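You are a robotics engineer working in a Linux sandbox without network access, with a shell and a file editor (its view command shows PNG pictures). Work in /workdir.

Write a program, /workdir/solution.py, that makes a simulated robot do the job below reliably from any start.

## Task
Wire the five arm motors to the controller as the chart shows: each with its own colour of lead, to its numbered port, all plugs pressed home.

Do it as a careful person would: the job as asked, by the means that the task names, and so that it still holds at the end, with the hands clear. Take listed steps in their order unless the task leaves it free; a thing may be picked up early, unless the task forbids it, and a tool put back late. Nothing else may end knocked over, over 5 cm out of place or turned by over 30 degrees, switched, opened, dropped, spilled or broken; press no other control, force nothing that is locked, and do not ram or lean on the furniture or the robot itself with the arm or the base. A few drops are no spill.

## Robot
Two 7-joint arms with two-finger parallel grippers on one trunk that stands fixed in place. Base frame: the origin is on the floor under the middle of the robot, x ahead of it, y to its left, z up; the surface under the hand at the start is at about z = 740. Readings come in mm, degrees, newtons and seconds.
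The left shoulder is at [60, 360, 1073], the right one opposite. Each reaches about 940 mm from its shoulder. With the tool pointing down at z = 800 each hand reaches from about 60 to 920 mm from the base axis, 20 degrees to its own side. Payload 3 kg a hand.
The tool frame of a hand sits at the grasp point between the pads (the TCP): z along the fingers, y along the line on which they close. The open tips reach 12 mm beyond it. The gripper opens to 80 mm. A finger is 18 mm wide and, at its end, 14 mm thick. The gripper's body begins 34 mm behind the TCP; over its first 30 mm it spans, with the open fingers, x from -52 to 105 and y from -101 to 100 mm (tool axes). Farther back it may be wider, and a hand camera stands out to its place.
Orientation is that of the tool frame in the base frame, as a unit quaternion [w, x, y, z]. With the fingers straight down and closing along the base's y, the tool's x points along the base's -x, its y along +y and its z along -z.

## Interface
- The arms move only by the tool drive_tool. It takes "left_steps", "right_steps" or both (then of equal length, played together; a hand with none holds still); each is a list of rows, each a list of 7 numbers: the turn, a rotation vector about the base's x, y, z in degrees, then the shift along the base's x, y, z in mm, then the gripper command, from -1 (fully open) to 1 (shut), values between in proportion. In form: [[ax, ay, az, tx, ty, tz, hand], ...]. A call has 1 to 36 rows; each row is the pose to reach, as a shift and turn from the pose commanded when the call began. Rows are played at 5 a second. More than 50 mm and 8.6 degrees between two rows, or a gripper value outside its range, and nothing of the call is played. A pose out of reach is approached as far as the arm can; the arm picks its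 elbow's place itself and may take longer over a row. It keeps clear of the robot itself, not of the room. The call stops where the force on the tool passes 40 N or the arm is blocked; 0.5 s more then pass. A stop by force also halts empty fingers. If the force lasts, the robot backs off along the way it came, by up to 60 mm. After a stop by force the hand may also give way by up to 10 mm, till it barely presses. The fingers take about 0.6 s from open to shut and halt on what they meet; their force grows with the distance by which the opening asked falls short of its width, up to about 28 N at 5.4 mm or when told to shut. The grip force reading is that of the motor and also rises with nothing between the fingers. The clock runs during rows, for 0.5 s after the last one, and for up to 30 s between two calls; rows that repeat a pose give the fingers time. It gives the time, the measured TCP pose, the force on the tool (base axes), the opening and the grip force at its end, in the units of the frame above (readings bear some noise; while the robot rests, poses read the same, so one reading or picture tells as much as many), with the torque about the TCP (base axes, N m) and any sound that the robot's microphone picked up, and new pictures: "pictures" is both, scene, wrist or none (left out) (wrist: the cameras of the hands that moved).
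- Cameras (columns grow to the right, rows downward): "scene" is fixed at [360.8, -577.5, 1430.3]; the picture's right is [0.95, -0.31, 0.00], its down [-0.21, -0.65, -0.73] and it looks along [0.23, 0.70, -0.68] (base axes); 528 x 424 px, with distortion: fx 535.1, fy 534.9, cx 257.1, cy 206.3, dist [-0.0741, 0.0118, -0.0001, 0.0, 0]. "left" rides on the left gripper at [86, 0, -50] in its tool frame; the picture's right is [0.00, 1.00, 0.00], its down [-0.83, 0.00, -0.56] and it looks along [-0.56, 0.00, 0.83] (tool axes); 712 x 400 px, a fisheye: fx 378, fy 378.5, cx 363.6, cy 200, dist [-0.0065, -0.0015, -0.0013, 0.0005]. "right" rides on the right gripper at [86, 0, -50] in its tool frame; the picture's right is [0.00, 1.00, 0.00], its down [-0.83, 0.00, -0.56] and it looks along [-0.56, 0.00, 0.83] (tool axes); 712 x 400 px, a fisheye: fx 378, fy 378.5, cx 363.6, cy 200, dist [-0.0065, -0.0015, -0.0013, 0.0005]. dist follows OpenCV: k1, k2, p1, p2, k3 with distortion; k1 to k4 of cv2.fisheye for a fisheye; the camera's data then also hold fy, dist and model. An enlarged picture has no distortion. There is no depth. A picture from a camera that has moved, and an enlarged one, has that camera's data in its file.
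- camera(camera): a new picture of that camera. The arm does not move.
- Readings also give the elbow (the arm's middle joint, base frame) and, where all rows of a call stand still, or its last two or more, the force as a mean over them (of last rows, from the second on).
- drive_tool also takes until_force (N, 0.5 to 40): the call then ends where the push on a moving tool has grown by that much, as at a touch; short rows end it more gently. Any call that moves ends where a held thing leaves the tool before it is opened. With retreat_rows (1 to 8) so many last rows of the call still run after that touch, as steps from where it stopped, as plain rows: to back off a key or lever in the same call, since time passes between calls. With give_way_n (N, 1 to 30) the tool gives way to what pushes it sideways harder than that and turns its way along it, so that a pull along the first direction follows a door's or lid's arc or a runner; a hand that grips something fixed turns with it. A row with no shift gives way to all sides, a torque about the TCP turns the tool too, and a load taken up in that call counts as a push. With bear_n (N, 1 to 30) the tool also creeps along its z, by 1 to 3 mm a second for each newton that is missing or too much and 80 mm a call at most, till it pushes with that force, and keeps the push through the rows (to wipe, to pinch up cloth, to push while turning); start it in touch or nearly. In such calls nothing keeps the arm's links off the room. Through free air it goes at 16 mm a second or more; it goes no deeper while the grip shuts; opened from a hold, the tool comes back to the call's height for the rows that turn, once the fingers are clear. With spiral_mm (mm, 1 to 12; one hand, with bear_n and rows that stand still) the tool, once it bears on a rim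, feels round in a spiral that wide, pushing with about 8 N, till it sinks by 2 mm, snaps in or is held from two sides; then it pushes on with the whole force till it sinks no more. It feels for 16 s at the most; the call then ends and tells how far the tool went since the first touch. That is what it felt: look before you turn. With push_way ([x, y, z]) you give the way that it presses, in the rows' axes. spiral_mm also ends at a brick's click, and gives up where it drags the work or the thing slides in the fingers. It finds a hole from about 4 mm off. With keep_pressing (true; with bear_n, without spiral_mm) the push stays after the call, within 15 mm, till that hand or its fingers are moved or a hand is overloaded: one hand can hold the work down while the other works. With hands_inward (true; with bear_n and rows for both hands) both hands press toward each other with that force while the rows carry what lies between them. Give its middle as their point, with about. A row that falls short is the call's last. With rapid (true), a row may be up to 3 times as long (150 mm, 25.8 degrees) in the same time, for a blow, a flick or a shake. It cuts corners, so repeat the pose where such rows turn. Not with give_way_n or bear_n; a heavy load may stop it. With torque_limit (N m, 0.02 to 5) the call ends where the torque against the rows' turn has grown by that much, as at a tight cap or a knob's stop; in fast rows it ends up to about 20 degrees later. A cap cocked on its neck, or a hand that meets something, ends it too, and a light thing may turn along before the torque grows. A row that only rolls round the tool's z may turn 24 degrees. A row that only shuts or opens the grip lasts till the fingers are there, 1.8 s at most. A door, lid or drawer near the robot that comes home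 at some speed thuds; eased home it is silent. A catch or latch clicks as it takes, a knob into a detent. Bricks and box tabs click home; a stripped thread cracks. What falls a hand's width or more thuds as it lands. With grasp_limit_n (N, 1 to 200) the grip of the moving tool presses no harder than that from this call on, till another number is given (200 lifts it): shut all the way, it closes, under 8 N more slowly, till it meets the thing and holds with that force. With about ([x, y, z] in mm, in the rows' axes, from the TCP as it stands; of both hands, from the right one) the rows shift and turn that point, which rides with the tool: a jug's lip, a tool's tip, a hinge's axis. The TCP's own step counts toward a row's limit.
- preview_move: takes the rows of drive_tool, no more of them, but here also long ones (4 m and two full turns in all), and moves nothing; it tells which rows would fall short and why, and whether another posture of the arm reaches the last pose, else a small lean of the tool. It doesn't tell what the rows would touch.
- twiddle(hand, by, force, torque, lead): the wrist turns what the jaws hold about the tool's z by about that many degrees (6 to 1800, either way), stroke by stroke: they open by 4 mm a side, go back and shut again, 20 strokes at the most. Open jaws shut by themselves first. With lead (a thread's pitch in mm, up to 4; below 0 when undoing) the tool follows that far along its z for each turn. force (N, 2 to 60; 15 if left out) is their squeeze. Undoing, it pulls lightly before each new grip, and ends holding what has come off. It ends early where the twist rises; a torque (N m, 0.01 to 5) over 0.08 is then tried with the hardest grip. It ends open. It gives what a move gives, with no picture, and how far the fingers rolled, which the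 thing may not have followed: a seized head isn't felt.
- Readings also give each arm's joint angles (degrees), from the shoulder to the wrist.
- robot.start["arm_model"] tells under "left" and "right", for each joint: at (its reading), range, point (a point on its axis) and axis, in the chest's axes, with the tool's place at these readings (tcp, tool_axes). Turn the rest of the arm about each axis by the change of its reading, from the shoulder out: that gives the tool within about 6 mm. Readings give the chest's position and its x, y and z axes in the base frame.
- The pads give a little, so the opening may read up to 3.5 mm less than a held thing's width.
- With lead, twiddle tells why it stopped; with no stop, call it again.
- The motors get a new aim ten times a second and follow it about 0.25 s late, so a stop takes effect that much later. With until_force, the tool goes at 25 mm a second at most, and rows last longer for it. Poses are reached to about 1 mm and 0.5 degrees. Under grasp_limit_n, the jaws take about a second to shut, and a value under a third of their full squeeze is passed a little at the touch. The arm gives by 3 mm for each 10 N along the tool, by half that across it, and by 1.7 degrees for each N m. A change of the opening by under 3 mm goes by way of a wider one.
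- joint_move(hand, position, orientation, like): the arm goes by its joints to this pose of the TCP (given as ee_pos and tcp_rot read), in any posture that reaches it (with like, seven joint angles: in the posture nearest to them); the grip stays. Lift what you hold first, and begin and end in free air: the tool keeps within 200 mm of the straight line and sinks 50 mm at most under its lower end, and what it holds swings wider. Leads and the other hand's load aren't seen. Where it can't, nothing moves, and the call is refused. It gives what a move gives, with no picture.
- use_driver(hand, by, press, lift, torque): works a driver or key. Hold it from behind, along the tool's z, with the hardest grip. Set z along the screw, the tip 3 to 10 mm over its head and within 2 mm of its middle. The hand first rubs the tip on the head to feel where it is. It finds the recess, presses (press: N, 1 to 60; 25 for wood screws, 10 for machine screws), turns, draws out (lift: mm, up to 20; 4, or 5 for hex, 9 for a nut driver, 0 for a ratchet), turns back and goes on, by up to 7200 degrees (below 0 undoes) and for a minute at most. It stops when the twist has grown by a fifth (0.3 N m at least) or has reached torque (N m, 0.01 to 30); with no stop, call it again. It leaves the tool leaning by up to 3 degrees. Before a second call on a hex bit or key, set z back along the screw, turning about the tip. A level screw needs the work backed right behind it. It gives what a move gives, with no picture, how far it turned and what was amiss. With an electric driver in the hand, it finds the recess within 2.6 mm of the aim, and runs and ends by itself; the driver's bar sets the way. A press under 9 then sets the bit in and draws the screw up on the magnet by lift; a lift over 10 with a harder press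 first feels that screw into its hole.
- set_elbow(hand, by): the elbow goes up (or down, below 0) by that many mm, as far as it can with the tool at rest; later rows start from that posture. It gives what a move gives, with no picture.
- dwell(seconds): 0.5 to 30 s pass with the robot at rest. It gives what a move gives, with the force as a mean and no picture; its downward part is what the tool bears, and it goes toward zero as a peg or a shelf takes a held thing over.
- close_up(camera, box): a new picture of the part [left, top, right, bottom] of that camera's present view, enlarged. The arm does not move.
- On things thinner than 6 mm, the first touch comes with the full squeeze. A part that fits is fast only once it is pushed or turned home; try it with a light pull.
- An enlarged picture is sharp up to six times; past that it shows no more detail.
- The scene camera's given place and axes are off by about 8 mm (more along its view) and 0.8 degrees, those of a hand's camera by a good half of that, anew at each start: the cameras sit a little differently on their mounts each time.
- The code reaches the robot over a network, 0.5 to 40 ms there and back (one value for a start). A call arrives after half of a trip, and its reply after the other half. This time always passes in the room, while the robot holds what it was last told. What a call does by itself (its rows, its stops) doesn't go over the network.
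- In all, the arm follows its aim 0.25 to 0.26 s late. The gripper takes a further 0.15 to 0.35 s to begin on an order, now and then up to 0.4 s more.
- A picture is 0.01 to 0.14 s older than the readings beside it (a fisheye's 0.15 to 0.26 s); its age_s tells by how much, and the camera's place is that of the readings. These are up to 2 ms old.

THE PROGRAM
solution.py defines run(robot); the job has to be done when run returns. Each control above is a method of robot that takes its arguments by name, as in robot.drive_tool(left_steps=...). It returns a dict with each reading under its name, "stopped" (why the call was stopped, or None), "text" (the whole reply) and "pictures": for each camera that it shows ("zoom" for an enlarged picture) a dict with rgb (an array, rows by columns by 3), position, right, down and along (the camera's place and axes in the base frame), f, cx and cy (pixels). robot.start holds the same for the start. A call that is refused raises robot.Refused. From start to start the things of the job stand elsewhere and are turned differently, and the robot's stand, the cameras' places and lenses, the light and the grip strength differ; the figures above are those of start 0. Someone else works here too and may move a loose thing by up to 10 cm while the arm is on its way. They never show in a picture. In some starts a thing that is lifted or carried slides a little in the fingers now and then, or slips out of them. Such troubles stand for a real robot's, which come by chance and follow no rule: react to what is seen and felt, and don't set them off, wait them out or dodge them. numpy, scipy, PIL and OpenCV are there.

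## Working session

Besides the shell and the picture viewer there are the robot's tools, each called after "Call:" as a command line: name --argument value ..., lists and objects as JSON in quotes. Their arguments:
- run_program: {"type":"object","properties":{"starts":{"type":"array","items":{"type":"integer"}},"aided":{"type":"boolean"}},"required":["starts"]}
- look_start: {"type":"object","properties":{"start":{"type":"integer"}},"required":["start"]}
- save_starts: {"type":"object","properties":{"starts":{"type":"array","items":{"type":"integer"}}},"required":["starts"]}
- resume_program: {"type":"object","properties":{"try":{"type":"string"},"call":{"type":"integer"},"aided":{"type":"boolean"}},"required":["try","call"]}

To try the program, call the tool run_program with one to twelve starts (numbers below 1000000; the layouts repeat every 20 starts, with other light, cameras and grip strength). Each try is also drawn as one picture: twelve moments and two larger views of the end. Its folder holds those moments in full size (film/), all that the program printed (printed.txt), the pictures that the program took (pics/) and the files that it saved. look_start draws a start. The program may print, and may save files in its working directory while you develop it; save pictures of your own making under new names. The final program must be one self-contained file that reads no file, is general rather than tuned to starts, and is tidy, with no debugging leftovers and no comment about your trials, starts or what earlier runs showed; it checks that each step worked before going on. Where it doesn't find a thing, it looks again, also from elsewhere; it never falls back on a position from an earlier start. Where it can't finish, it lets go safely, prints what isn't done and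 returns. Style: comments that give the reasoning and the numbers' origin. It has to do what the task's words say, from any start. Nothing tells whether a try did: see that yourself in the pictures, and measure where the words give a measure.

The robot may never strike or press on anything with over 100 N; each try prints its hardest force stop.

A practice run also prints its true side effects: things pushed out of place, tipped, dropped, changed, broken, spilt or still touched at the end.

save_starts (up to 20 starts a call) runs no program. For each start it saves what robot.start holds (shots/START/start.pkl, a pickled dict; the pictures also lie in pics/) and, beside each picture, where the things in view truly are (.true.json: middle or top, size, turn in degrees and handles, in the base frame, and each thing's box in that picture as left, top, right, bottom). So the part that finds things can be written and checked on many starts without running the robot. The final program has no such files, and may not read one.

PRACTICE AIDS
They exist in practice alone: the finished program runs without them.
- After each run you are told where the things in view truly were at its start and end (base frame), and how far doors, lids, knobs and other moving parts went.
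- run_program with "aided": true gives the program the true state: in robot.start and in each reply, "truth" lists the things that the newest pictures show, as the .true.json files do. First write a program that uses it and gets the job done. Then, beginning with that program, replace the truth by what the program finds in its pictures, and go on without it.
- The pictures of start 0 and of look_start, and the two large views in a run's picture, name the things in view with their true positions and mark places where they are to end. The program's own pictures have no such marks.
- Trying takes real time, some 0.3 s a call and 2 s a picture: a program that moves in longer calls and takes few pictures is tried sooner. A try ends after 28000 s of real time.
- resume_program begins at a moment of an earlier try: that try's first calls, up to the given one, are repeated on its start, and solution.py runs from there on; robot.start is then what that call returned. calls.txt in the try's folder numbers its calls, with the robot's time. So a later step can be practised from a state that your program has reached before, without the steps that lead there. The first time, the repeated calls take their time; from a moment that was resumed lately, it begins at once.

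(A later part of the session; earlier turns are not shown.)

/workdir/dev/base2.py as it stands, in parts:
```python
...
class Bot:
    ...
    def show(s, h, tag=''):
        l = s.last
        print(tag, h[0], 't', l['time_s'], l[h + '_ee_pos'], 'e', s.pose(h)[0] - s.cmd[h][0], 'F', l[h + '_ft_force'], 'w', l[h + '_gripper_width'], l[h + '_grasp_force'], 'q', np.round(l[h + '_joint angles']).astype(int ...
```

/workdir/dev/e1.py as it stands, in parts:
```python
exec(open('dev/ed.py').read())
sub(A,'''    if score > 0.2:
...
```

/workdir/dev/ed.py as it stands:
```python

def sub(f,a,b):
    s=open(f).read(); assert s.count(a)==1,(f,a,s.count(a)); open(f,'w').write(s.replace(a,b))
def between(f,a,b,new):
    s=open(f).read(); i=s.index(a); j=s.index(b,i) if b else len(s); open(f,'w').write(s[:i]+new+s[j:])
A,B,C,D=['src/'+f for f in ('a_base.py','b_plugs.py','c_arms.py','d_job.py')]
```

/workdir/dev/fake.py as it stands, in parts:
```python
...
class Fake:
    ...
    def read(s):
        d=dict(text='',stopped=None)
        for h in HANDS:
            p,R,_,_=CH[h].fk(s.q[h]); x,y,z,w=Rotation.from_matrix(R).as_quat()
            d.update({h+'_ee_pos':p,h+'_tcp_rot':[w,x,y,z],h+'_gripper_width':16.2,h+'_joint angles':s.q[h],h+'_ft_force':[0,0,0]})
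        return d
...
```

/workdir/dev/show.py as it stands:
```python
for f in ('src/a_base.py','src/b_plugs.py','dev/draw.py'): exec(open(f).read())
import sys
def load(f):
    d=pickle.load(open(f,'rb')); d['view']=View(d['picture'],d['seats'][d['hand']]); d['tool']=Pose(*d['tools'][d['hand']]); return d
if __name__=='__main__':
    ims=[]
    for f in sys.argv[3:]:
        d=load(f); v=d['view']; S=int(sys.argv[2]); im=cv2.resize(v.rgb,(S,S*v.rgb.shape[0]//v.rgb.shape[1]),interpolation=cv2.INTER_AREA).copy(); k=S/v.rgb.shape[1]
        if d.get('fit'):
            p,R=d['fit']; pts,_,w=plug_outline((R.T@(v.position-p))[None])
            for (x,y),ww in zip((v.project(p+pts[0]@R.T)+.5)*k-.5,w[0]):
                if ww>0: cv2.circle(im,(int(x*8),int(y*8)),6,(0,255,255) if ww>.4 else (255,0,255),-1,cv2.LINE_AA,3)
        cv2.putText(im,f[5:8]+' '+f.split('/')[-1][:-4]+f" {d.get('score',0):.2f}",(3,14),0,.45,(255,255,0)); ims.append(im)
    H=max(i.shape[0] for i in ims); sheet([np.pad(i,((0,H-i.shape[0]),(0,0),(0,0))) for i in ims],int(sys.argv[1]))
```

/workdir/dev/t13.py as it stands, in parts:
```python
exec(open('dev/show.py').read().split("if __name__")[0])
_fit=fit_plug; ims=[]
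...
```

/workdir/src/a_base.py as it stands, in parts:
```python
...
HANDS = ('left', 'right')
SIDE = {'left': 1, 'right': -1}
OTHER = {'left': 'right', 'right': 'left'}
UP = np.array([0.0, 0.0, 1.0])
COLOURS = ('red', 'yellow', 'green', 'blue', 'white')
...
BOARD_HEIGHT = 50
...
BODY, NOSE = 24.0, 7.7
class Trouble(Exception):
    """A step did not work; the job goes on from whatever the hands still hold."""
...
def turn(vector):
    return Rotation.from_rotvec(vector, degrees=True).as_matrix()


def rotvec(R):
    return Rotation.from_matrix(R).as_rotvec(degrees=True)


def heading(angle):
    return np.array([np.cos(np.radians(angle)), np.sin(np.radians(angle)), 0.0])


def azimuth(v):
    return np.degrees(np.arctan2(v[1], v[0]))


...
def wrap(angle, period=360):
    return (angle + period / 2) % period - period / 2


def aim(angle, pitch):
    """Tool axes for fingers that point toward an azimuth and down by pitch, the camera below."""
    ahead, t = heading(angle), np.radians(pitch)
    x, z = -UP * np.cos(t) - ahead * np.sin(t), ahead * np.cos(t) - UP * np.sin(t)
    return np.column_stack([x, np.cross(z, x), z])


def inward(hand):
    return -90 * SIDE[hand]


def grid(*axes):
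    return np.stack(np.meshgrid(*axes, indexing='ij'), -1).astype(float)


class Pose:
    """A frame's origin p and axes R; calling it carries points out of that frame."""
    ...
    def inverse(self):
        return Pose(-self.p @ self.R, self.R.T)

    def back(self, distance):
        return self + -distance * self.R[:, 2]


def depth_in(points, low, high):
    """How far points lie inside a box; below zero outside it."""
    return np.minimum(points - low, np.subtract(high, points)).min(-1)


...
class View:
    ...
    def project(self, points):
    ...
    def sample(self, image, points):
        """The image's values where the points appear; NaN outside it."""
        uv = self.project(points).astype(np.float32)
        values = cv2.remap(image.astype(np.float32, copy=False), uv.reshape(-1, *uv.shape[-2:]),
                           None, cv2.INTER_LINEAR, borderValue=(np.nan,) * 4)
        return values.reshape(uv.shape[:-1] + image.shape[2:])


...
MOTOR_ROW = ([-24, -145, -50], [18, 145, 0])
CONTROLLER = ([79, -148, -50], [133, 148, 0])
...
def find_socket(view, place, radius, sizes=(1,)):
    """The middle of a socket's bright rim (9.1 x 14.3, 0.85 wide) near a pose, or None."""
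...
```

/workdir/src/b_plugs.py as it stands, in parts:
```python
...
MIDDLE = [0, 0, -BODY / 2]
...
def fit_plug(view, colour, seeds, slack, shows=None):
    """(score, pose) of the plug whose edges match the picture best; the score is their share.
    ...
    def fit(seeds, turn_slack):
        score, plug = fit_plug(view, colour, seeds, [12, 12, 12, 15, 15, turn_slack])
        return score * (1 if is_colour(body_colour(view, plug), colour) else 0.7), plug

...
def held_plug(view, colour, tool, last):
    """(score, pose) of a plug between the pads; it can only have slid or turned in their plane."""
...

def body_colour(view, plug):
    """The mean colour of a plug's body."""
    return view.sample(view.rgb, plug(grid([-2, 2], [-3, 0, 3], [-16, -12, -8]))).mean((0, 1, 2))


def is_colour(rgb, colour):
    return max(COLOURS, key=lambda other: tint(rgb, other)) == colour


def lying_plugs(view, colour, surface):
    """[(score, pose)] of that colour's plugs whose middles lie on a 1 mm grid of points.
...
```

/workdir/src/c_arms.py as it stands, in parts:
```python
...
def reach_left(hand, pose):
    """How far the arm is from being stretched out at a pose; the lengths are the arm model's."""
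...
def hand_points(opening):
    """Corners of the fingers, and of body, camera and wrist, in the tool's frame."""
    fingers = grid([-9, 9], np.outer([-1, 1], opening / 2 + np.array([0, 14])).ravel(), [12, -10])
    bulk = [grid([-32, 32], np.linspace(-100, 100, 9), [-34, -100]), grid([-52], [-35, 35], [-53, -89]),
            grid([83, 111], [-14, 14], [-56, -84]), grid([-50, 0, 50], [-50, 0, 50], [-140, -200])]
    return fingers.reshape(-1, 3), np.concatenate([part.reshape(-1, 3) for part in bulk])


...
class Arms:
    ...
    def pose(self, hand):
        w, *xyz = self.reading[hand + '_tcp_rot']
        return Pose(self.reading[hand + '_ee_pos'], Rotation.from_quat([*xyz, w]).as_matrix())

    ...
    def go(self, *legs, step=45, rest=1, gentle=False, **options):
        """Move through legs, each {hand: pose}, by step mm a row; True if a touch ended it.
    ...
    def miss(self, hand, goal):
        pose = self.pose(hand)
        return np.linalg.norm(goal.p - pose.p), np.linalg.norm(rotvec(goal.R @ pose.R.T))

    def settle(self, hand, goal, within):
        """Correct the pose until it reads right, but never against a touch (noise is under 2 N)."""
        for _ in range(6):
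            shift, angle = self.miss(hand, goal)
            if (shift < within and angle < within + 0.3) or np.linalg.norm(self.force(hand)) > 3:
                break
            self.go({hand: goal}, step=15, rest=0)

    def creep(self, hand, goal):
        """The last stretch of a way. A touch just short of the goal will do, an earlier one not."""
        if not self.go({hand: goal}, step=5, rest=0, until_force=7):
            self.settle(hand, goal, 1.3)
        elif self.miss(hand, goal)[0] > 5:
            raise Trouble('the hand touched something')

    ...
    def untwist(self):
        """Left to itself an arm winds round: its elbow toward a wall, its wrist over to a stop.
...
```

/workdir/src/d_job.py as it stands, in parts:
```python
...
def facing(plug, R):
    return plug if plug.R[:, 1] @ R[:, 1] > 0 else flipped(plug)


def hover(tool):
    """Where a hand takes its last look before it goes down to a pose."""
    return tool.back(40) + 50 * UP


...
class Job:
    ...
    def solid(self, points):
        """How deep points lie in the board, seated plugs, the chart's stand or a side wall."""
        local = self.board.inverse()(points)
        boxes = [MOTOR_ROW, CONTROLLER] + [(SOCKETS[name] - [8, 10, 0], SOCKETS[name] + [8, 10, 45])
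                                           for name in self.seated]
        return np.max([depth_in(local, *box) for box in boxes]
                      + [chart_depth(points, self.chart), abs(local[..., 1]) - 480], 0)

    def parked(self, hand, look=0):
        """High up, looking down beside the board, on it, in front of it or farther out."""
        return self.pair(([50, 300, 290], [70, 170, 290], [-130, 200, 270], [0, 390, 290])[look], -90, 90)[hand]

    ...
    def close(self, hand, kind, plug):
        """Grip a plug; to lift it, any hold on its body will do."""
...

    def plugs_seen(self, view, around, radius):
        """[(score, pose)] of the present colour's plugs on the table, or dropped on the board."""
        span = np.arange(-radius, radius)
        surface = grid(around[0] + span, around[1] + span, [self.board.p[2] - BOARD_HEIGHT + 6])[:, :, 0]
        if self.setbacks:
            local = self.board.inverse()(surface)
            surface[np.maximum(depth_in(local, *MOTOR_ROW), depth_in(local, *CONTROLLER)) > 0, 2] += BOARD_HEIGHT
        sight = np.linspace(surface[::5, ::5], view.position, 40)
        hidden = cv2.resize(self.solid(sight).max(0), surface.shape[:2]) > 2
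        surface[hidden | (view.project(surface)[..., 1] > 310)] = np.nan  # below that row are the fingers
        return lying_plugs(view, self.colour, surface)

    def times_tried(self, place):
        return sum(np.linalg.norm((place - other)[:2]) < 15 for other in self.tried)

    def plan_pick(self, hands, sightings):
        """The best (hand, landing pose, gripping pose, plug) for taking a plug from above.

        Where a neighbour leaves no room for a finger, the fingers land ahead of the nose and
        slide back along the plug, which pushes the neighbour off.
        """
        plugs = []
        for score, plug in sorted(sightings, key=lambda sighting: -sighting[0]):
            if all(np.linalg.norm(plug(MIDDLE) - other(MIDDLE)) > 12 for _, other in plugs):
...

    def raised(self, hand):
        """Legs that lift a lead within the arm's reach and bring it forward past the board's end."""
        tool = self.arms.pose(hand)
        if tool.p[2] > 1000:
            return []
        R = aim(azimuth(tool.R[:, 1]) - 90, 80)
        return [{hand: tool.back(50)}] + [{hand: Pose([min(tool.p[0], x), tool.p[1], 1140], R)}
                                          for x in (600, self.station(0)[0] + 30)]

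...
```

```bash
cd /workdir && cat > /tmp/h3.py <<'E'
exec(open('dev/show.py').read().split("if __name__")[0])
import inspect
def held(view, colour, tool, last, slack, tilts):
    def shows(points):
        inside = tool.inverse()(points)
        return (((depth_in(inside, [-11, -99, -99], [11, 99, 13]) < 0) | (abs(inside[..., 1]) < 7))
                & np.isfinite(view.sample(view.rgb[..., 0], points)))
    seeds = [tool @ Pose(last.p + [x, 0, z]) @ Pose([0, 0, 0], last.R) @ Pose(MIDDLE, turn([0, tilt, 0])) @ Pose(np.negative(MIDDLE))
             for x in (-4, 0, 4) for z in (-4, 0, 4) for tilt in tilts]
    return fit_plug(view, colour, seeds, [6, 1, 6, 2, slack, 2], shows)
V=[(15,(-15,0,15)),(8,(0,)),(5,(0,)),(3.5,(0,)),(2.5,(0,))]
R=[]
for f in sorted(glob.glob('runs/02[3-9]*/*_held_*.pkl')):
    d=load(f)
    if 'kind' not in d or not isinstance(d.get('last'),tuple) or d['kind'][d['hand']] not in ('slant','side') or d['tool'].p[2]<1000: continue
    last=Pose(*d['last']); view,tool=d['view'],d['tool']
    T=[t for t in d['truth'] if t['name']==d['colour']+' plug']
    if not T: continue
    t=min(T,key=lambda t:np.linalg.norm(d['tool'].p-t['centre']))
    e=lambda q: ((q([0,0,-8])-t['centre'])@q.R)[[0,2]]*np.sign([q.R[:,0]@tool.R[:,2],1])
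    tl=lambda q: np.degrees(np.arccos(-q.R[2,2]))-t.get('tilt',0)
    Q=[(0,tool@last)]+[held(view,d['colour'],tool,last,*v) for v in V]
    k=d['kind'][d['hand']]
    if k=='slant': print(f[5:-4].replace('_held',''),' | '.join(f'{s:.2f} {e(q)[0]:4.1f} {tl(q):3.0f}' for s,q in Q))
    R.append((k,[(s,*e(q),tl(q)) for s,q in Q]))
for k in ('slant','side'):
    X=np.array([r for kk,r in R if kk==k]); print(k,len(X)); print(np.round(np.median(X,0),2).tolist()); print(np.round(np.percentile(abs(X),90,0),2).tolist())
E
python3 /tmp/h3.py
```

```text
023_start22/046_white 0.00  1.2  -1 | 0.70  0.4   5 | 0.60  0.0   3 | 0.58  0.0   1 | 0.58  0.0   0 | 0.58  0.0  -0
023_start23/101_white 0.00  2.1   0 | 0.90  0.6  -2 | 0.68  0.3  -0 | 0.68  0.3  -0 | 0.65  0.3   0 | 0.64  0.3   1
023_start26/061_white 0.00 -2.4  -1 | 0.70  0.3   5 | 0.61 -0.3   1 | 0.61 -0.5  -1 | 0.61 -0.4  -1 | 0.60 -0.4  -1
023_start28/072_white 0.00 -0.3  -6 | 0.77  0.9  -2 | 0.60  0.3  -2 | 0.56 -0.3  -5 | 0.56 -0.1  -5 | 0.56 -0.1  -6
024_start21/072_white 0.00  2.0  -5 | 0.77  1.6   3 | 0.66  2.1  -4 | 0.67  2.3  -4 | 0.66  2.3  -4 | 0.65  2.1  -5
024_start23/063_white 0.00  2.4  -3 | 0.78  0.4   4 | 0.70  0.6   1 | 0.64  0.2  -2 | 0.63  0.4  -2 | 0.62  0.2  -3
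024_start26/070_white 0.00  0.4  -1 | 0.78  0.1  -2 | 0.72 -0.3   2 | 0.69 -0.3   0 | 0.67 -0.7  -1 | 0.67 -0.7  -1
024_start28/066_white 0.00  0.7  -1 | 0.88 -0.5   5 | 0.87 -0.5   4 | 0.71 -0.8   0 | 0.72 -1.0  -1 | 0.72 -0.9  -1
025_start40/063_yellow 0.00  2.7  -4 | 0.77  0.7   4 | 0.69  1.4  -1 | 0.62  0.2  -2 | 0.58  0.0  -3 | 0.62  1.2  -3
025_start40/114_green 0.00  3.0  -5 | 0.76  0.5   2 | 0.73  0.3   0 | 0.63  1.2  -4 | 0.58  1.1  -5 | 0.58 -0.3  -5
025_start40/175_white 0.00  1.1  -5 | 0.68  0.6   2 | 0.59  1.0  -4 | 0.56  0.7  -5 | 0.57  0.6  -5 | 0.57  0.6  -5
025_start40/199_white 0.00 -0.1  -3 | 0.69  0.3   4 | 0.60  0.0   1 | 0.55 -0.7  -2 | 0.55 -0.7  -3 | 0.54 -0.4  -3
025_start40/338_blue 0.00 -2.3  -1 | 0.68 -0.3  12 | 0.59 -0.4  -2 | 0.55 -0.4  -2 | 0.55 -0.5  -2 | 0.55 -0.6  -2
025_start46/055_yellow 0.00  2.2  -4 | 0.63  0.8  -4 | 0.64  1.5  -4 | 0.57  1.4  -3 | 0.56  0.0  -5 | 0.56  0.0  -5
025_start46/117_green 0.00  2.4  -2 | 0.74  1.1   1 | 0.71  1.1   0 | 0.68  1.2  -1 | 0.67  1.0  -2 | 0.67  0.9  -2
025_start46/216_white 0.00  1.3  -2 | 0.72  0.5   3 | 0.69 -0.0   1 | 0.65 -0.2  -1 | 0.63 -0.3  -2 | 0.63 -0.3  -2
025_start46/272_red 0.00 -0.3  -4 | 0.73  0.2   2 | 0.63  0.6   0 | 0.59  0.1  -3 | 0.58  0.1  -3 | 0.57  0.1  -3
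025_start46/330_blue 0.00 -0.3  -6 | 0.65  0.1  -4 | 0.59 -0.3  -5 | 0.59 -0.3  -6 | 0.58 -0.3  -6 | 0.58 -0.3  -6
028_start41/196_green 0.00  2.2  -6 | 0.76  0.2  -0 | 0.68  0.4  -4 | 0.64  0.3  -5 | 0.62  0.3  -5 | 0.61  0.3  -6
028_start41/212_green 0.00  2.0  -1 | 0.69 -0.1   3 | 0.67  1.2   1 | 0.67  1.0  -1 | 0.69  1.0  -1 | 0.68  1.0  -1
028_start41/280_white 0.00  0.1  -2 | 0.78  0.8   7 | 0.68  1.2  -1 | 0.66  0.6  -2 | 0.68  1.0  -1 | 0.67  0.3  -2
028_start41/338_red 0.00  0.2  -3 | 0.68  0.6   1 | 0.62  0.7  -2 | 0.61  0.7  -3 | 0.61  1.0  -3 | 0.60  0.7  -3
028_start42/068_yellow 0.00  0.7   1 | 0.70 -0.3   5 | 0.69 -0.7   2 | 0.69 -0.6   2 | 0.68 -0.3   1 | 0.68 -0.4   1
028_start42/192_green 0.00  0.8  -6 | 0.76  0.0   1 | 0.68  0.2  -4 | 0.67  0.2  -5 | 0.66  0.2  -5 | 0.63 -0.0  -6
028_start42/221_green 0.00  1.9   0 | 0.71 -0.3   3 | 0.73 -0.3   3 | 0.71 -0.0   2 | 0.65 -0.3   1 | 0.61 -0.5   0
028_start42/271_white 0.00  0.0  -6 | 0.66 -0.0   2 | 0.60  0.2  -4 | 0.59  0.2  -4 | 0.54  0.0  -5 | 0.55 -0.0  -5
028_start42/348_red 0.00  2.7  -1 | 0.70 -0.2   3 | 0.68 -0.2   2 | 0.65  1.1  -0 | 0.63  1.2  -0 | 0.63  0.9  -0
028_start42/419_blue 0.00  3.3  -1 | 0.78  0.7   9 | 0.69  0.4   2 | 0.68  0.4   1 | 0.65  0.3   0 | 0.63  0.3  -0
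028_start42/512_yellow 0.00 -8.3  -0 | 0.65 -0.7  -1 | 0.63 -0.5  -0 | 0.62 -0.5  -0 | 0.62 -0.5  -0 | 0.62 -0.5  -0
029_start53/062_yellow 0.00 -0.2  -1 | 0.70  0.0   4 | 0.70 -0.1   3 | 0.69  0.0   2 | 0.66 -0.1   0 | 0.62 -0.3  -0
029_start53/128_green 0.00  2.6  -5 | 0.72  1.3   3 | 0.68  0.8  -3 | 0.63  1.6  -4 | 0.62  1.7  -4 | 0.62  1.5  -4
029_start53/185_white 0.00  1.4  -1 | 0.74  1.4   4 | 0.65 -0.2   1 | 0.62 -0.3   0 | 0.61 -0.3  -0 | 0.66  1.0  -1
029_start53/241_red 0.00  2.6  -0 | 0.72 -0.1   3 | 0.71  0.1   3 | 0.68 -0.2   2 | 0.65  0.8   0 | 0.66  0.7   0
029_start53/295_blue 0.00 -0.4  -6 | 0.73  0.9  10 | 0.70  2.1  -1 | 0.57  2.1  -5 | 0.57  2.0  -5 | 0.57  2.1  -6
029_start53/311_blue 0.00 -0.2  -5 | 0.77  1.3  10 | 0.79  2.3  -2 | 0.66  2.4  -5 | 0.64  2.6  -5 | 0.67  2.4  -6
029_start53/326_blue 0.00  2.1  -6 | 0.89  1.3   9 | 0.81  1.9  -1 | 0.67  2.0  -5 | 0.68  2.5  -5 | 0.67  2.0  -6
029_start59/066_yellow 0.00  1.0  -6 | 0.74 -0.7  -4 | 0.71  0.0  -1 | 0.60 -1.9  -5 | 0.58 -1.8  -5 | 0.59 -1.8  -5
029_start59/131_green 0.00  0.4  -1 | 0.73 -0.2   3 | 0.67 -0.4   3 | 0.63 -0.2   1 | 0.60 -0.6  -1 | 0.59 -0.6  -1
029_start59/207_white 0.00 -0.6  -2 | 0.74  0.6   4 | 0.72  0.4  -1 | 0.71  0.2  -1 | 0.69  0.3  -1 | 0.67 -0.5  -1
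029_start59/268_red 0.00  3.4  -4 | 0.77  0.1   3 | 0.76 -0.0   2 | 0.62 -0.7  -3 | 0.62  1.2  -3 | 0.61 -0.8  -4
029_start59/325_blue 0.00  0.3  -3 | 0.75  2.0  10 | 0.70  2.4   0 | 0.61  3.0  -1 | 0.56  2.7  -3 | 0.57  2.9  -3
slant 41
[[0.0, 1.01, 0.61, -2.61], [0.73, 0.38, 0.3, 3.28], [0.68, 0.32, 0.38, 0.03], [0.63, 0.17, 0.39, -1.85], [0.62, 0.16, 0.26, -2.26], [0.62, 0.04, 0.35, -2.54]]
[[0.0, 2.74, 1.14, 5.75], [0.78, 1.3, 0.86, 8.91], [0.73, 1.87, 0.74, 4.02], [0.69, 1.96, 0.8, 5.26], [0.68, 2.05, 0.8, 5.4], [0.67, 2.02, 0.95, 5.55]]
side 43
[[0.0, 1.59, -0.95, -0.97], [0.82, 0.69, -0.67, -0.29], [0.82, 0.78, -0.67, -0.32], [0.83, 0.76, -0.66, -0.37], [0.82, 0.76, -0.74, -0.32], [0.82, 0.78, -0.68, -0.38]]
[[0.0, 3.48, 2.88, 2.78], [0.86, 1.74, 1.73, 2.72], [0.87, 1.51, 1.49, 1.32], [0.86, 1.5, 1.52, 1.36], [0.86, 1.37, 1.54, 1.47], [0.86, 1.39, 1.47, 1.55]]
```

```bash
cd /workdir && python3 - <<'E'
exec(open('dev/ed.py').read())
between(B,"    seeds = [tool @ Pose(last.p + [x, 0, z])","def body_colour",'''    def fit(tilts):
        seeds = [tool @ (last + [x, 0, z]) @ Pose(MIDDLE, turn([0, tilt, 0])).back(-BODY / 2)
                 for x in (-4, 0, 4) for z in (-4, 0, 4) for tilt in tilts]
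        return fit_plug(view, colour, seeds, [6, 1, 6, 2, 8, 2], shows)

    # A lean along the line of sight hardly shows, so only a far better score proves a turn.
    same, turned = fit([0]), fit([-18, 18])
    return turned if turned[0] > same[0] + 0.2 else same


''')
sub(C,'''    fingers = grid([-9, 9], np.outer([-1, 1], opening / 2 + np.array([0, 14])).ravel(), [12, -10])
    bulk = [grid([-32, 32], np.linspace(-100, 100, 9), [-34, -100]), grid([-52], [-35, 35], [-53, -89]),
            grid([83, 111], [-14, 14], [-56, -84]), grid([-50, 0, 50], [-50, 0, 50], [-140, -200])]
''','''    faces = np.outer([-1, 1], opening / 2 + np.array([0, 14])).ravel()
    fingers = grid([-9, 0, 9], faces, [12, 6, 0, -10])
    bulk = [grid(np.linspace(-32, 32, 7), np.linspace(-100, 100, 15), [-34]),
            grid([-32, 32], [-100, 100], [-100]), grid([-52], [-35, 0, 35], [-53, -89]),
            grid([83, 111], [-14, 14], [-56, -84]), grid([-50, 0, 50], [-50, 0, 50], [-140, -200])]
''')
sub(C,'"""Corners of the fingers, and of body','"""Points on the fingers, and on body')
between(D,"    def plugs_seen(","    def times_tried",'''    def plugs_seen(self, view, around, radius, colours):
        """[(score, pose)] of these colours' plugs on the table, or dropped on the board."""
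        span = np.arange(-radius, radius)
        surface = grid(around[0] + span, around[1] + span, [self.board.p[2] - BOARD_HEIGHT + 6])[:, :, 0]
        if self.setbacks:
            local = self.board.inverse()(surface)
            surface[np.maximum(depth_in(local, *MOTOR_ROW), depth_in(local, *CONTROLLER)) > 0, 2] += BOARD_HEIGHT
        sight = np.linspace(surface[::5, ::5], view.position, 40)
        hidden = cv2.resize(self.solid(sight).max(0), surface.shape[:2]) > 2
        surface[hidden | (view.project(surface)[..., 1] > 310)] = np.nan  # below that row are the fingers
        return [sighting for colour in colours for sighting in lying_plugs(view, colour, surface)]

''')
between(D,"    def plan_pick(","    def raised(",'''    def plan_pick(self, hands, sightings, neighbours=()):
        """The best (hand, opening, landing pose, gripping pose, plug) to take a plug from above.

        Where a neighbour leaves no room for a finger, the fingers land ahead of the nose and
        slide back along the plug, which pushes the neighbour off.
        """
        plugs = []
        for score, plug in sorted(sightings, key=lambda sighting: -sighting[0]):
            if all(np.linalg.norm(plug(MIDDLE) - other(MIDDLE)) > 12 for _, other in plugs):
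                plugs.append((score, plug))
        port_hands, plans = self.port_hands(), []
        # A skewed plug turns into line as the jaws shut, but a square grip is surer.
        ways = [(skew, 0) for skew in (0, 15, -15, 30, -30, 40, -40)] + [(0, 36)]
        for hand, (score, plug), flip, (skew, slide), pitch in itertools.product(
                hands, plugs, (0, 180), ways, (90, 80, 70, 62, 105, 120)):
            opening, ahead = 28 + abs(skew) / 8, azimuth(plug.R[:, 2])
            fingers, bulk = hand_points(opening)
            R = aim(ahead + flip + skew, pitch)
            tool = Pose(plug(MIDDLE) - 6 * R[:, 2], R)
            tool += (plug(MIDDLE)[2] - 3 - tool(fingers)[:, 2].min()) * UP  # tips 3 over the table
            landing = tool + slide * heading(ahead)
            reach = min(reach_left(hand, pose) for pose in (tool, landing, hover(landing)))
            room = reach > 3 and -self.solid(np.r_[tool(bulk), landing(bulk), landing(fingers)]).max()
            if room < 4:
                continue
            beside = min([-depth_in(other.inverse()(landing(fingers)), [-7, -9, -26], [7, 9, 4]).max()
                          for _, other in [*plugs, *neighbours] if other is not plug] + [4])
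            cost = (abs(skew) / 15 + abs(pitch - 85) / 30 + slide / 8 + 1.5 * (4 - beside)
                    + max(15 - room, 0) / 2 + max(25 - reach, 0) / 4 + 10 * max(1 - score, 0)
                    + abs(wrap(azimuth(R[:, 1]) - 90 - inward(hand))) / 90 + 2 * (hand not in port_hands)
                    + np.hypot(*(tool.p - self.arms.pose(hand).p)[:2]) / 60
                    + 4 * self.times_tried(landing.p))
            plans.append((cost, hand, opening, landing, tool, plug))
        if not plans:
            raise Trouble('no plug of it is in sight and in reach')
        return min(plans, key=lambda plan: plan[0])[1:]

    def pick(self):
        """Lift the lead by one plug."""
        arms, sightings = self.arms, []
        own, others = [self.colour], set(COLOURS) - {self.colour}
        arms.opening = dict.fromkeys(HANDS, 50)
        # Print and glints pass for a white plug up to a score of 1; without a better one, look on.
        for look in range(4):
            arms.go({hand: self.parked(hand, look) for hand in HANDS})
            arms.untwist()
            for hand in HANDS:
                sightings += self.plugs_seen(arms.look(hand), self.board([30, 130 * SIDE[hand], 0]), 350, own)
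            if any(score > 1 and not self.times_tried(plug(MIDDLE)) for score, plug in sightings):
                break
        hand, _, landing, tool, plug = self.plan_pick(HANDS, sightings)
        try:
            # The lead may be moved meanwhile: go down only on what a near view confirms.
            for _ in range(4):
                above = max(hover(landing).p[2] + 70, self.board.p[2] + 150)
                arms.go(*[{hand: pose + max(above - pose.p[2], 0) * UP} for pose in (arms.pose(hand), hover(landing))],
                        {hand: hover(landing), OTHER[hand]: self.parked(OTHER[hand])})
                view = arms.look(hand)
                _, opening, landing, tool, plug = self.plan_pick(
                    [hand], self.plugs_seen(view, plug(MIDDLE), 130, own),
                    self.plugs_seen(view, plug(MIDDLE), 80, others))
                shift, angle = arms.miss(hand, hover(landing))
                if shift < 25 and angle < 35:
                    break
            else:
                raise Trouble('it does not lie still')
        finally:
            self.tried.append(landing.p)
        arms.opening[hand] = opening
        arms.go({hand: landing.back(55)}, {hand: landing.back(22)}, step=20, rest=0)
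        arms.settle(hand, landing.back(22), 1.3)
        arms.creep(hand, landing)
        if np.any(landing.p != tool.p):
            arms.creep(hand, tool)
        self.close(hand, 'any', facing(plug, tool.R))

''')
E
cat > /tmp/h4.py <<'E'
exec(open('dev/show.py').read().split("if __name__")[0])
R=[]
for f in sorted(glob.glob('runs/02[589]*/*_held_*.pkl')):
    d=load(f)
    if 'kind' not in d or not isinstance(d.get('last'),tuple) or d['kind'][d['hand']] not in ('slant','side') or d['tool'].p[2]<1000: continue
    last=Pose(*d['last']); view,tool=d['view'],d['tool']
    T=[t for t in d['truth'] if t['name']==d['colour']+' plug']
    if not T: continue
    t=min(T,key=lambda t:np.linalg.norm(d['tool'].p-t['centre']))
    e=lambda q: np.linalg.norm(q([0,0,-8])-t['centre'])
    s0,q0=held_plug(view,d['colour'],tool,last); row=[]
    for tilt,dz in ((0,0),(0,5),(12,0),(-12,0),(25,0),(-25,0)):
        T_=Pose([0,0,0],turn([0,tilt,0]))@Pose([0,0,0]); l=(T_@last); l=l+dz*l.R[:,2]
        s,q=held_plug(view,d['colour'],tool,l); row.append((s,e(q),rotvec(q0.R.T@q.R)[1]))
    R.append((d['kind'][d['hand']],row))
for k in ('slant','side'):
    X=np.array([r for kk,r in R if kk==k]); print(k,len(X)); print(np.round(np.median(X,0),2).tolist()); print(np.round(np.percentile(abs(X),90,0),2).tolist())
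E
python3 /tmp/h4.py
```

```text
slant 33
[[0.68, 0.84, 0.0], [0.68, 0.85, -0.0], [0.67, 0.95, 1.64], [0.71, 1.24, -7.59], [0.52, 5.52, 26.41], [0.6, 1.1, -17.16]]
[[0.73, 1.96, 0.0], [0.74, 1.63, 2.19], [0.77, 2.61, 11.54], [0.75, 2.11, 10.46], [0.56, 6.53, 30.56], [0.76, 1.78, 20.57]]
side 30
[[0.83, 1.32, 0.0], [0.82, 1.03, 0.07], [0.75, 2.65, 3.21], [0.82, 1.39, 0.03], [0.79, 1.78, 4.26], [0.71, 4.57, -24.66]]
[[0.87, 1.78, 0.0], [0.87, 1.75, 0.49], [0.84, 6.71, 9.05], [0.86, 4.1, 11.56], [0.87, 6.81, 28.31], [0.84, 5.57, 26.26]]
```

```bash
cd /workdir && python3 - <<'E'
exec(open('dev/ed.py').read())
sub(B,"fit([-18, 18])","fit([-14, 14])")
sub(B,"same[0] + 0.2 else","same[0] + 0.1 else")
sub(B,"so only a far better score","so only a clearly better score")
E
export OMP_NUM_THREADS=1 OPENBLAS_NUM_THREADS=1
sed -e 's/^V=.*/V=[0]/; s/held(view,d\[.colour.\],tool,last,\*v)/held_plug(view,d["colour"],tool,last)/' /tmp/h3.py > /tmp/h5.py; (python3 /tmp/h5.py | tail -22 > p1.out &) ; python3 /tmp/h4.py; cat p1.out
```

```text
slant 33
[[0.68, 0.84, 0.0], [0.68, 0.85, -0.0], [0.69, 0.94, -0.73], [0.71, 1.24, -7.59], [0.53, 5.23, 26.31], [0.71, 1.1, -7.1]]
[[0.73, 1.96, 0.0], [0.74, 1.63, 2.19], [0.75, 2.52, 9.03], [0.75, 2.11, 10.46], [0.57, 6.5, 29.97], [0.75, 1.71, 18.99]]
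side 30
[[0.83, 1.32, 0.0], [0.82, 1.03, 0.07], [0.81, 1.46, 0.31], [0.83, 1.29, -0.02], [0.75, 1.64, 1.15], [0.67, 5.28, -25.1]]
[[0.87, 1.78, 0.0], [0.87, 1.75, 0.49], [0.85, 6.34, 4.07], [0.87, 2.91, 11.56], [0.84, 6.49, 27.58], [0.78, 6.19, 29.71]]
028_start42/271_white 0.00  0.0  -6 | 0.60  0.2  -4
028_start42/348_red 0.00  2.7  -1 | 0.68 -0.2   2
028_start42/419_blue 0.00  3.3  -1 | 0.69  0.4   2
028_start42/512_yellow 0.00 -8.3  -0 | 0.63 -0.5  -0
029_start53/062_yellow 0.00 -0.2  -1 | 0.70 -0.1   3
029_start53/128_green 0.00  2.6  -5 | 0.68  0.8  -3
029_start53/185_white 0.00  1.4  -1 | 0.65 -0.2   1
029_start53/241_red 0.00  2.6  -0 | 0.71  0.1   3
029_start53/295_blue 0.00 -0.4  -6 | 0.70  2.1  -1
029_start53/311_blue 0.00 -0.2  -5 | 0.79  2.3  -2
029_start53/326_blue 0.00  2.1  -6 | 0.81  1.9  -1
029_start59/066_yellow 0.00  1.0  -6 | 0.71  0.0  -1
029_start59/131_green 0.00  0.4  -1 | 0.67 -0.4   3
029_start59/207_white 0.00 -0.6  -2 | 0.72  0.4  -1
029_start59/268_red 0.00  3.4  -4 | 0.76 -0.0   2
029_start59/325_blue 0.00  0.3  -3 | 0.70  2.4   0
slant 41
[[0.0, 1.01, 0.61, -2.61], [0.69, 0.32, 0.38, 0.19]]
[[0.0, 2.74, 1.14, 5.75], [0.76, 1.87, 0.74, 4.1]]
side 43
[[0.0, 1.59, -0.95, -0.97], [0.82, 0.78, -0.67, -0.32]]
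[[0.0, 3.48, 2.88, 2.78], [0.87, 1.51, 1.49, 1.32]]
```

```bash
cd /workdir && cat > /tmp/h6.py <<'E'
exec(open('dev/show.py').read().split("if __name__")[0])
for f in sorted(glob.glob('runs/02*/*_home_*.pkl')):
    d=load(f); view=d['view']; home=Pose(*d['home']); colour=d['colour']
    score, plug = fit_plug(view, colour, [home.back(proud) for proud in (0, 3.5, 7)], [1, 1, 4, 2, 2, 2], lambda points: points[..., 2] > home.p[2] + 0.5)
    s0,_=fit_plug(view, colour, [home], [1, 1, .5, 2, 2, 2], lambda points: points[..., 2] > home.p[2] + 0.5)
    s6,_=fit_plug(view, colour, [home.back(6)], [1, 1, .5, 2, 2, 2], lambda points: points[..., 2] > home.p[2] + 6.5)
    B=Pose(*d['board'])
    print(f[5:-4].replace('_home',''), f'{score:.2f} {plug.p[2]-home.p[2]:.1f} s0 {s0:.2f} s6 {s6:.2f}', is_colour(body_colour(view, plug), colour), find_socket(view,Pose(home.p,B.R),4) is not None, round(np.linalg.norm(view.position-home.p)))
E
python3 /tmp/h6.py
```

```text
023_start22/062_white 0.51 1.1 s0 0.49 s6 0.28 True False 437
023_start22/063_white 0.51 0.6 s0 0.42 s6 0.25 True False 528
024_start21/089_white 0.57 0.7 s0 0.58 s6 0.32 True False 436
024_start21/090_white 0.27 1.3 s0 0.17 s6 0.18 True False 528
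024_start21/091_white 0.61 -0.3 s0 0.59 s6 0.36 True False 519
024_start23/079_white 0.64 0.2 s0 0.63 s6 0.36 True False 436
024_start23/080_white 0.51 0.7 s0 0.46 s6 0.25 True False 529
024_start26/087_white 0.60 0.9 s0 0.60 s6 0.29 True False 432
024_start26/088_white 0.61 1.0 s0 0.54 s6 0.36 True False 524
024_start28/089_white 0.30 -0.1 s0 0.30 s6 0.13 True False 429
024_start28/090_white 0.61 -0.5 s0 0.59 s6 0.28 True False 523
025_start40/356_yellow 0.49 0.4 s0 0.46 s6 0.27 True False 469
025_start40/357_yellow 0.43 0.9 s0 0.43 s6 0.26 True False 476
025_start40/358_green 0.46 0.3 s0 0.42 s6 0.28 False False 519
025_start40/359_green 0.41 0.2 s0 0.39 s6 0.26 True False 514
025_start40/360_green 0.51 -0.1 s0 0.52 s6 0.22 True False 431
025_start40/361_white 0.63 0.5 s0 0.65 s6 0.22 True False 434
025_start40/362_white 0.45 0.4 s0 0.37 s6 0.26 False False 521
025_start40/363_white 0.61 0.7 s0 0.59 s6 0.38 True False 516
025_start40/364_blue 0.49 0.4 s0 0.48 s6 0.25 True False 474
025_start40/365_blue 0.52 0.4 s0 0.53 s6 0.29 True False 436
025_start40/455_yellow 0.46 0.2 s0 0.45 s6 0.28 True False 469
025_start40/456_yellow 0.44 0.3 s0 0.44 s6 0.25 True False 477
025_start40/457_green 0.46 -0.0 s0 0.42 s6 0.28 False False 520
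025_start40/458_green 0.43 -0.0 s0 0.45 s6 0.24 True False 514
025_start40/459_green 0.53 -0.2 s0 0.52 s6 0.22 True False 431
025_start40/460_white 0.62 0.3 s0 0.61 s6 0.21 True False 435
025_start40/461_white 0.46 0.1 s0 0.42 s6 0.21 False False 521
025_start40/462_white 0.65 0.2 s0 0.59 s6 0.34 True False 515
025_start40/463_blue 0.50 0.2 s0 0.48 s6 0.25 True False 475
025_start40/464_blue 0.51 0.5 s0 0.48 s6 0.31 True False 437
025_start46/353_yellow 0.52 0.0 s0 0.51 s6 0.32 False False 476
025_start46/354_yellow 0.62 1.0 s0 0.62 s6 0.44 True False 563
025_start46/355_yellow 0.56 1.2 s0 0.50 s6 0.32 True False 473
025_start46/356_green 0.37 1.4 s0 0.30 s6 0.20 False False 516
025_start46/357_green 0.31 1.3 s0 0.25 s6 0.18 True False 520
025_start46/358_green 0.54 -0.1 s0 0.53 s6 0.20 True False 438
025_start46/359_white 0.63 1.4 s0 0.64 s6 0.28 True False 432
025_start46/360_white 0.58 1.3 s0 0.58 s6 0.36 True False 517
025_start46/361_red 0.40 -0.4 s0 0.40 s6 0.23 True False 437
025_start46/362_red 0.55 -0.2 s0 0.51 s6 0.30 True False 478
025_start46/363_blue 0.25 1.9 s0 0.21 s6 0.17 True False 471
025_start46/364_blue 0.22 0.7 s0 0.19 s6 0.14 True False 568
025_start46/365_blue 0.57 0.9 s0 0.54 s6 0.20 True False 433
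025_start46/367_blue 0.39 2.9 s0 0.30 s6 0.37 True False 398
027_start31/144_green 0.19 2.2 s0 0.10 s6 0.07 False True 522
027_start31/145_green 0.16 2.3 s0 0.06 s6 0.05 False True 517
027_start31/146_green 0.18 3.2 s0 0.03 s6 0.10 False True 434
027_start31/147_green 0.15 8.9 s0 0.05 s6 0.06 False True 621
027_start31/148_red 0.17 1.8 s0 0.06 s6 0.06 False True 432
027_start31/149_red 0.23 9.1 s0 0.10 s6 0.10 False True 620
027_start31/150_red 0.17 8.0 s0 0.03 s6 0.08 False True 474
027_start31/151_red 0.12 1.7 s0 0.03 s6 0.03 False True 571
027_start31/152_blue 0.13 2.3 s0 0.16 s6 0.05 False True 477
027_start31/153_blue 0.16 10.5 s0 0.07 s6 0.03 False True 564
027_start31/154_blue 0.12 2.9 s0 0.03 s6 0.08 False True 439
027_start31/155_blue 0.21 1.8 s0 0.16 s6 0.07 False True 616
027_start31/157_green 0.15 2.1 s0 0.16 s6 0.13 False True 435
027_start31/158_green 0.22 3.5 s0 0.08 s6 0.14 False True 431
027_start31/159_green 0.14 5.9 s0 0.05 s6 0.14 False True 367
027_start31/160_green 0.16 1.4 s0 0.07 s6 0.06 False True 516
027_start31/161_red 0.47 5.0 s0 0.05 s6 0.47 False True 371
027_start31/162_red 0.15 1.2 s0 0.11 s6 0.07 False True 519
027_start31/163_red 0.17 2.4 s0 0.04 s6 0.13 False True 394
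027_start31/164_red 0.12 1.4 s0 0.08 s6 0.03 False True 472
027_start31/165_blue 0.25 3.8 s0 0.16 s6 0.20 False True 401
027_start31/166_blue 0.14 2.2 s0 0.14 s6 0.10 False True 470
027_start31/167_blue 0.14 5.0 s0 0.03 s6 0.13 False True 371
027_start31/168_blue 0.13 2.2 s0 0.03 s6 0.11 False True 511
027_start40/161_green 0.16 1.3 s0 0.06 s6 0.03 False True 519
027_start40/162_green 0.15 2.2 s0 0.08 s6 0.04 False True 514
027_start40/163_green 0.13 2.7 s0 0.03 s6 0.09 False True 431
027_start40/164_green 0.15 9.8 s0 0.07 s6 0.05 False True 618
027_start40/165_red 0.16 2.7 s0 0.07 s6 0.06 False True 429
027_start40/166_red 0.23 9.4 s0 0.09 s6 0.07 False True 617
027_start40/167_red 0.13 2.5 s0 0.13 s6 0.04 False True 471
027_start40/168_red 0.12 2.0 s0 0.03 s6 0.03 False True 568
027_start40/169_blue 0.13 2.5 s0 0.05 s6 0.05 False True 474
027_start40/170_blue 0.14 2.2 s0 0.05 s6 0.04 False True 562
027_start40/171_blue 0.12 3.0 s0 0.03 s6 0.10 False True 436
027_start40/172_blue 0.22 8.1 s0 0.07 s6 0.11 False True 613
027_start40/174_green 0.17 1.2 s0 0.12 s6 0.14 False True 433
027_start40/175_green 0.16 1.6 s0 0.08 s6 0.13 False True 427
027_start40/176_green 0.15 2.8 s0 0.04 s6 0.13 False True 364
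027_start40/177_green 0.17 2.1 s0 0.09 s6 0.08 False True 513
027_start40/178_red 0.46 4.5 s0 0.25 s6 0.46 False True 367
027_start40/179_red 0.19 1.0 s0 0.12 s6 0.12 False True 516
027_start40/180_red 0.14 3.0 s0 0.05 s6 0.04 False True 390
027_start40/181_red 0.12 2.3 s0 0.02 s6 0.04 False True 469
027_start40/182_blue 0.23 6.5 s0 0.06 s6 0.23 False True 399
027_start40/183_blue 0.13 2.5 s0 0.15 s6 0.10 False True 467
027_start40/184_blue 0.13 3.1 s0 0.03 s6 0.13 False True 369
027_start40/185_blue 0.19 7.4 s0 0.06 s6 0.15 False True 509
028_start42/437_green 0.41 0.3 s0 0.38 s6 0.24 True False 527
028_start42/438_green 0.52 0.5 s0 0.51 s6 0.25 True False 434
028_start42/439_white 0.60 0.8 s0 0.59 s6 0.25 True False 443
028_start42/440_white 0.45 -0.0 s0 0.45 s6 0.23 True False 529
028_start42/441_red 0.34 0.1 s0 0.33 s6 0.26 True False 432
028_start42/442_red 0.57 0.4 s0 0.56 s6 0.30 True False 475
028_start42/443_blue 0.30 0.8 s0 0.26 s6 0.17 True False 483
028_start42/444_blue 0.22 1.2 s0 0.20 s6 0.11 True False 566
028_start42/445_blue 0.59 -0.2 s0 0.58 s6 0.24 True False 445
028_start42/447_blue 0.36 0.2 s0 0.36 s6 0.19 True False 408
028_start42/529_yellow 0.23 0.2 s0 0.22 s6 0.15 True False 472
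028_start42/530_yellow 0.38 0.9 s0 0.34 s6 0.32 True False 575
028_start42/531_yellow 0.43 0.5 s0 0.41 s6 0.20 True False 485
028_start42/532_green 0.33 0.8 s0 0.33 s6 0.23 True False 527
028_start42/533_green 0.52 0.1 s0 0.52 s6 0.24 True False 433
028_start42/534_white 0.61 1.2 s0 0.61 s6 0.28 True False 443
028_start42/535_white 0.58 0.2 s0 0.54 s6 0.29 True False 529
028_start42/536_red 0.34 -0.1 s0 0.32 s6 0.23 True False 431
028_start42/537_red 0.57 0.1 s0 0.56 s6 0.25 True False 474
028_start42/538_blue 0.31 0.7 s0 0.32 s6 0.22 True False 483
028_start42/539_blue 0.59 0.4 s0 0.57 s6 0.25 True False 445
029_start53/345_yellow 0.42 0.3 s0 0.40 s6 0.25 True False 470
029_start53/346_yellow 0.60 -0.7 s0 0.57 s6 0.23 True False 482
029_start53/347_green 0.57 -0.7 s0 0.55 s6 0.31 True False 525
029_start53/348_green 0.52 0.3 s0 0.51 s6 0.25 True False 430
029_start53/349_white 0.46 -2.0 s0 0.49 s6 0.26 True False 441
029_start53/350_white 0.40 -0.6 s0 0.39 s6 0.18 False False 526
029_start53/351_white 0.63 0.8 s0 0.54 s6 0.34 True False 515
029_start53/352_red 0.49 0.1 s0 0.46 s6 0.30 True False 429
029_start53/353_red 0.56 0.4 s0 0.53 s6 0.32 True False 470
029_start53/354_blue 0.30 0.1 s0 0.31 s6 0.16 True False 481
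029_start53/355_blue 0.54 -0.8 s0 0.54 s6 0.28 True False 442
029_start59/344_yellow 0.48 -0.4 s0 0.48 s6 0.32 True False 466
029_start59/345_yellow 0.63 0.1 s0 0.63 s6 0.23 True False 473
029_start59/346_green 0.27 3.9 s0 0.24 s6 0.27 True False 517
029_start59/347_green 0.33 -0.2 s0 0.30 s6 0.18 True False 511
029_start59/348_green 0.55 -0.1 s0 0.53 s6 0.23 True False 426
029_start59/349_white 0.38 -0.0 s0 0.35 s6 0.25 True False 432
029_start59/350_white 0.53 -1.1 s0 0.52 s6 0.23 True False 517
029_start59/351_red 0.54 -0.2 s0 0.53 s6 0.19 True False 426
029_start59/352_red 0.51 0.0 s0 0.49 s6 0.24 True False 466
029_start59/353_blue 0.25 -0.2 s0 0.25 s6 0.17 True False 472
029_start59/354_blue 0.26 0.3 s0 0.21 s6 0.17 True False 559
029_start59/355_blue 0.54 0.1 s0 0.53 s6 0.32 True False 433
029_start59/357_blue 0.32 0.8 s0 0.32 s6 0.15 True False 397
```

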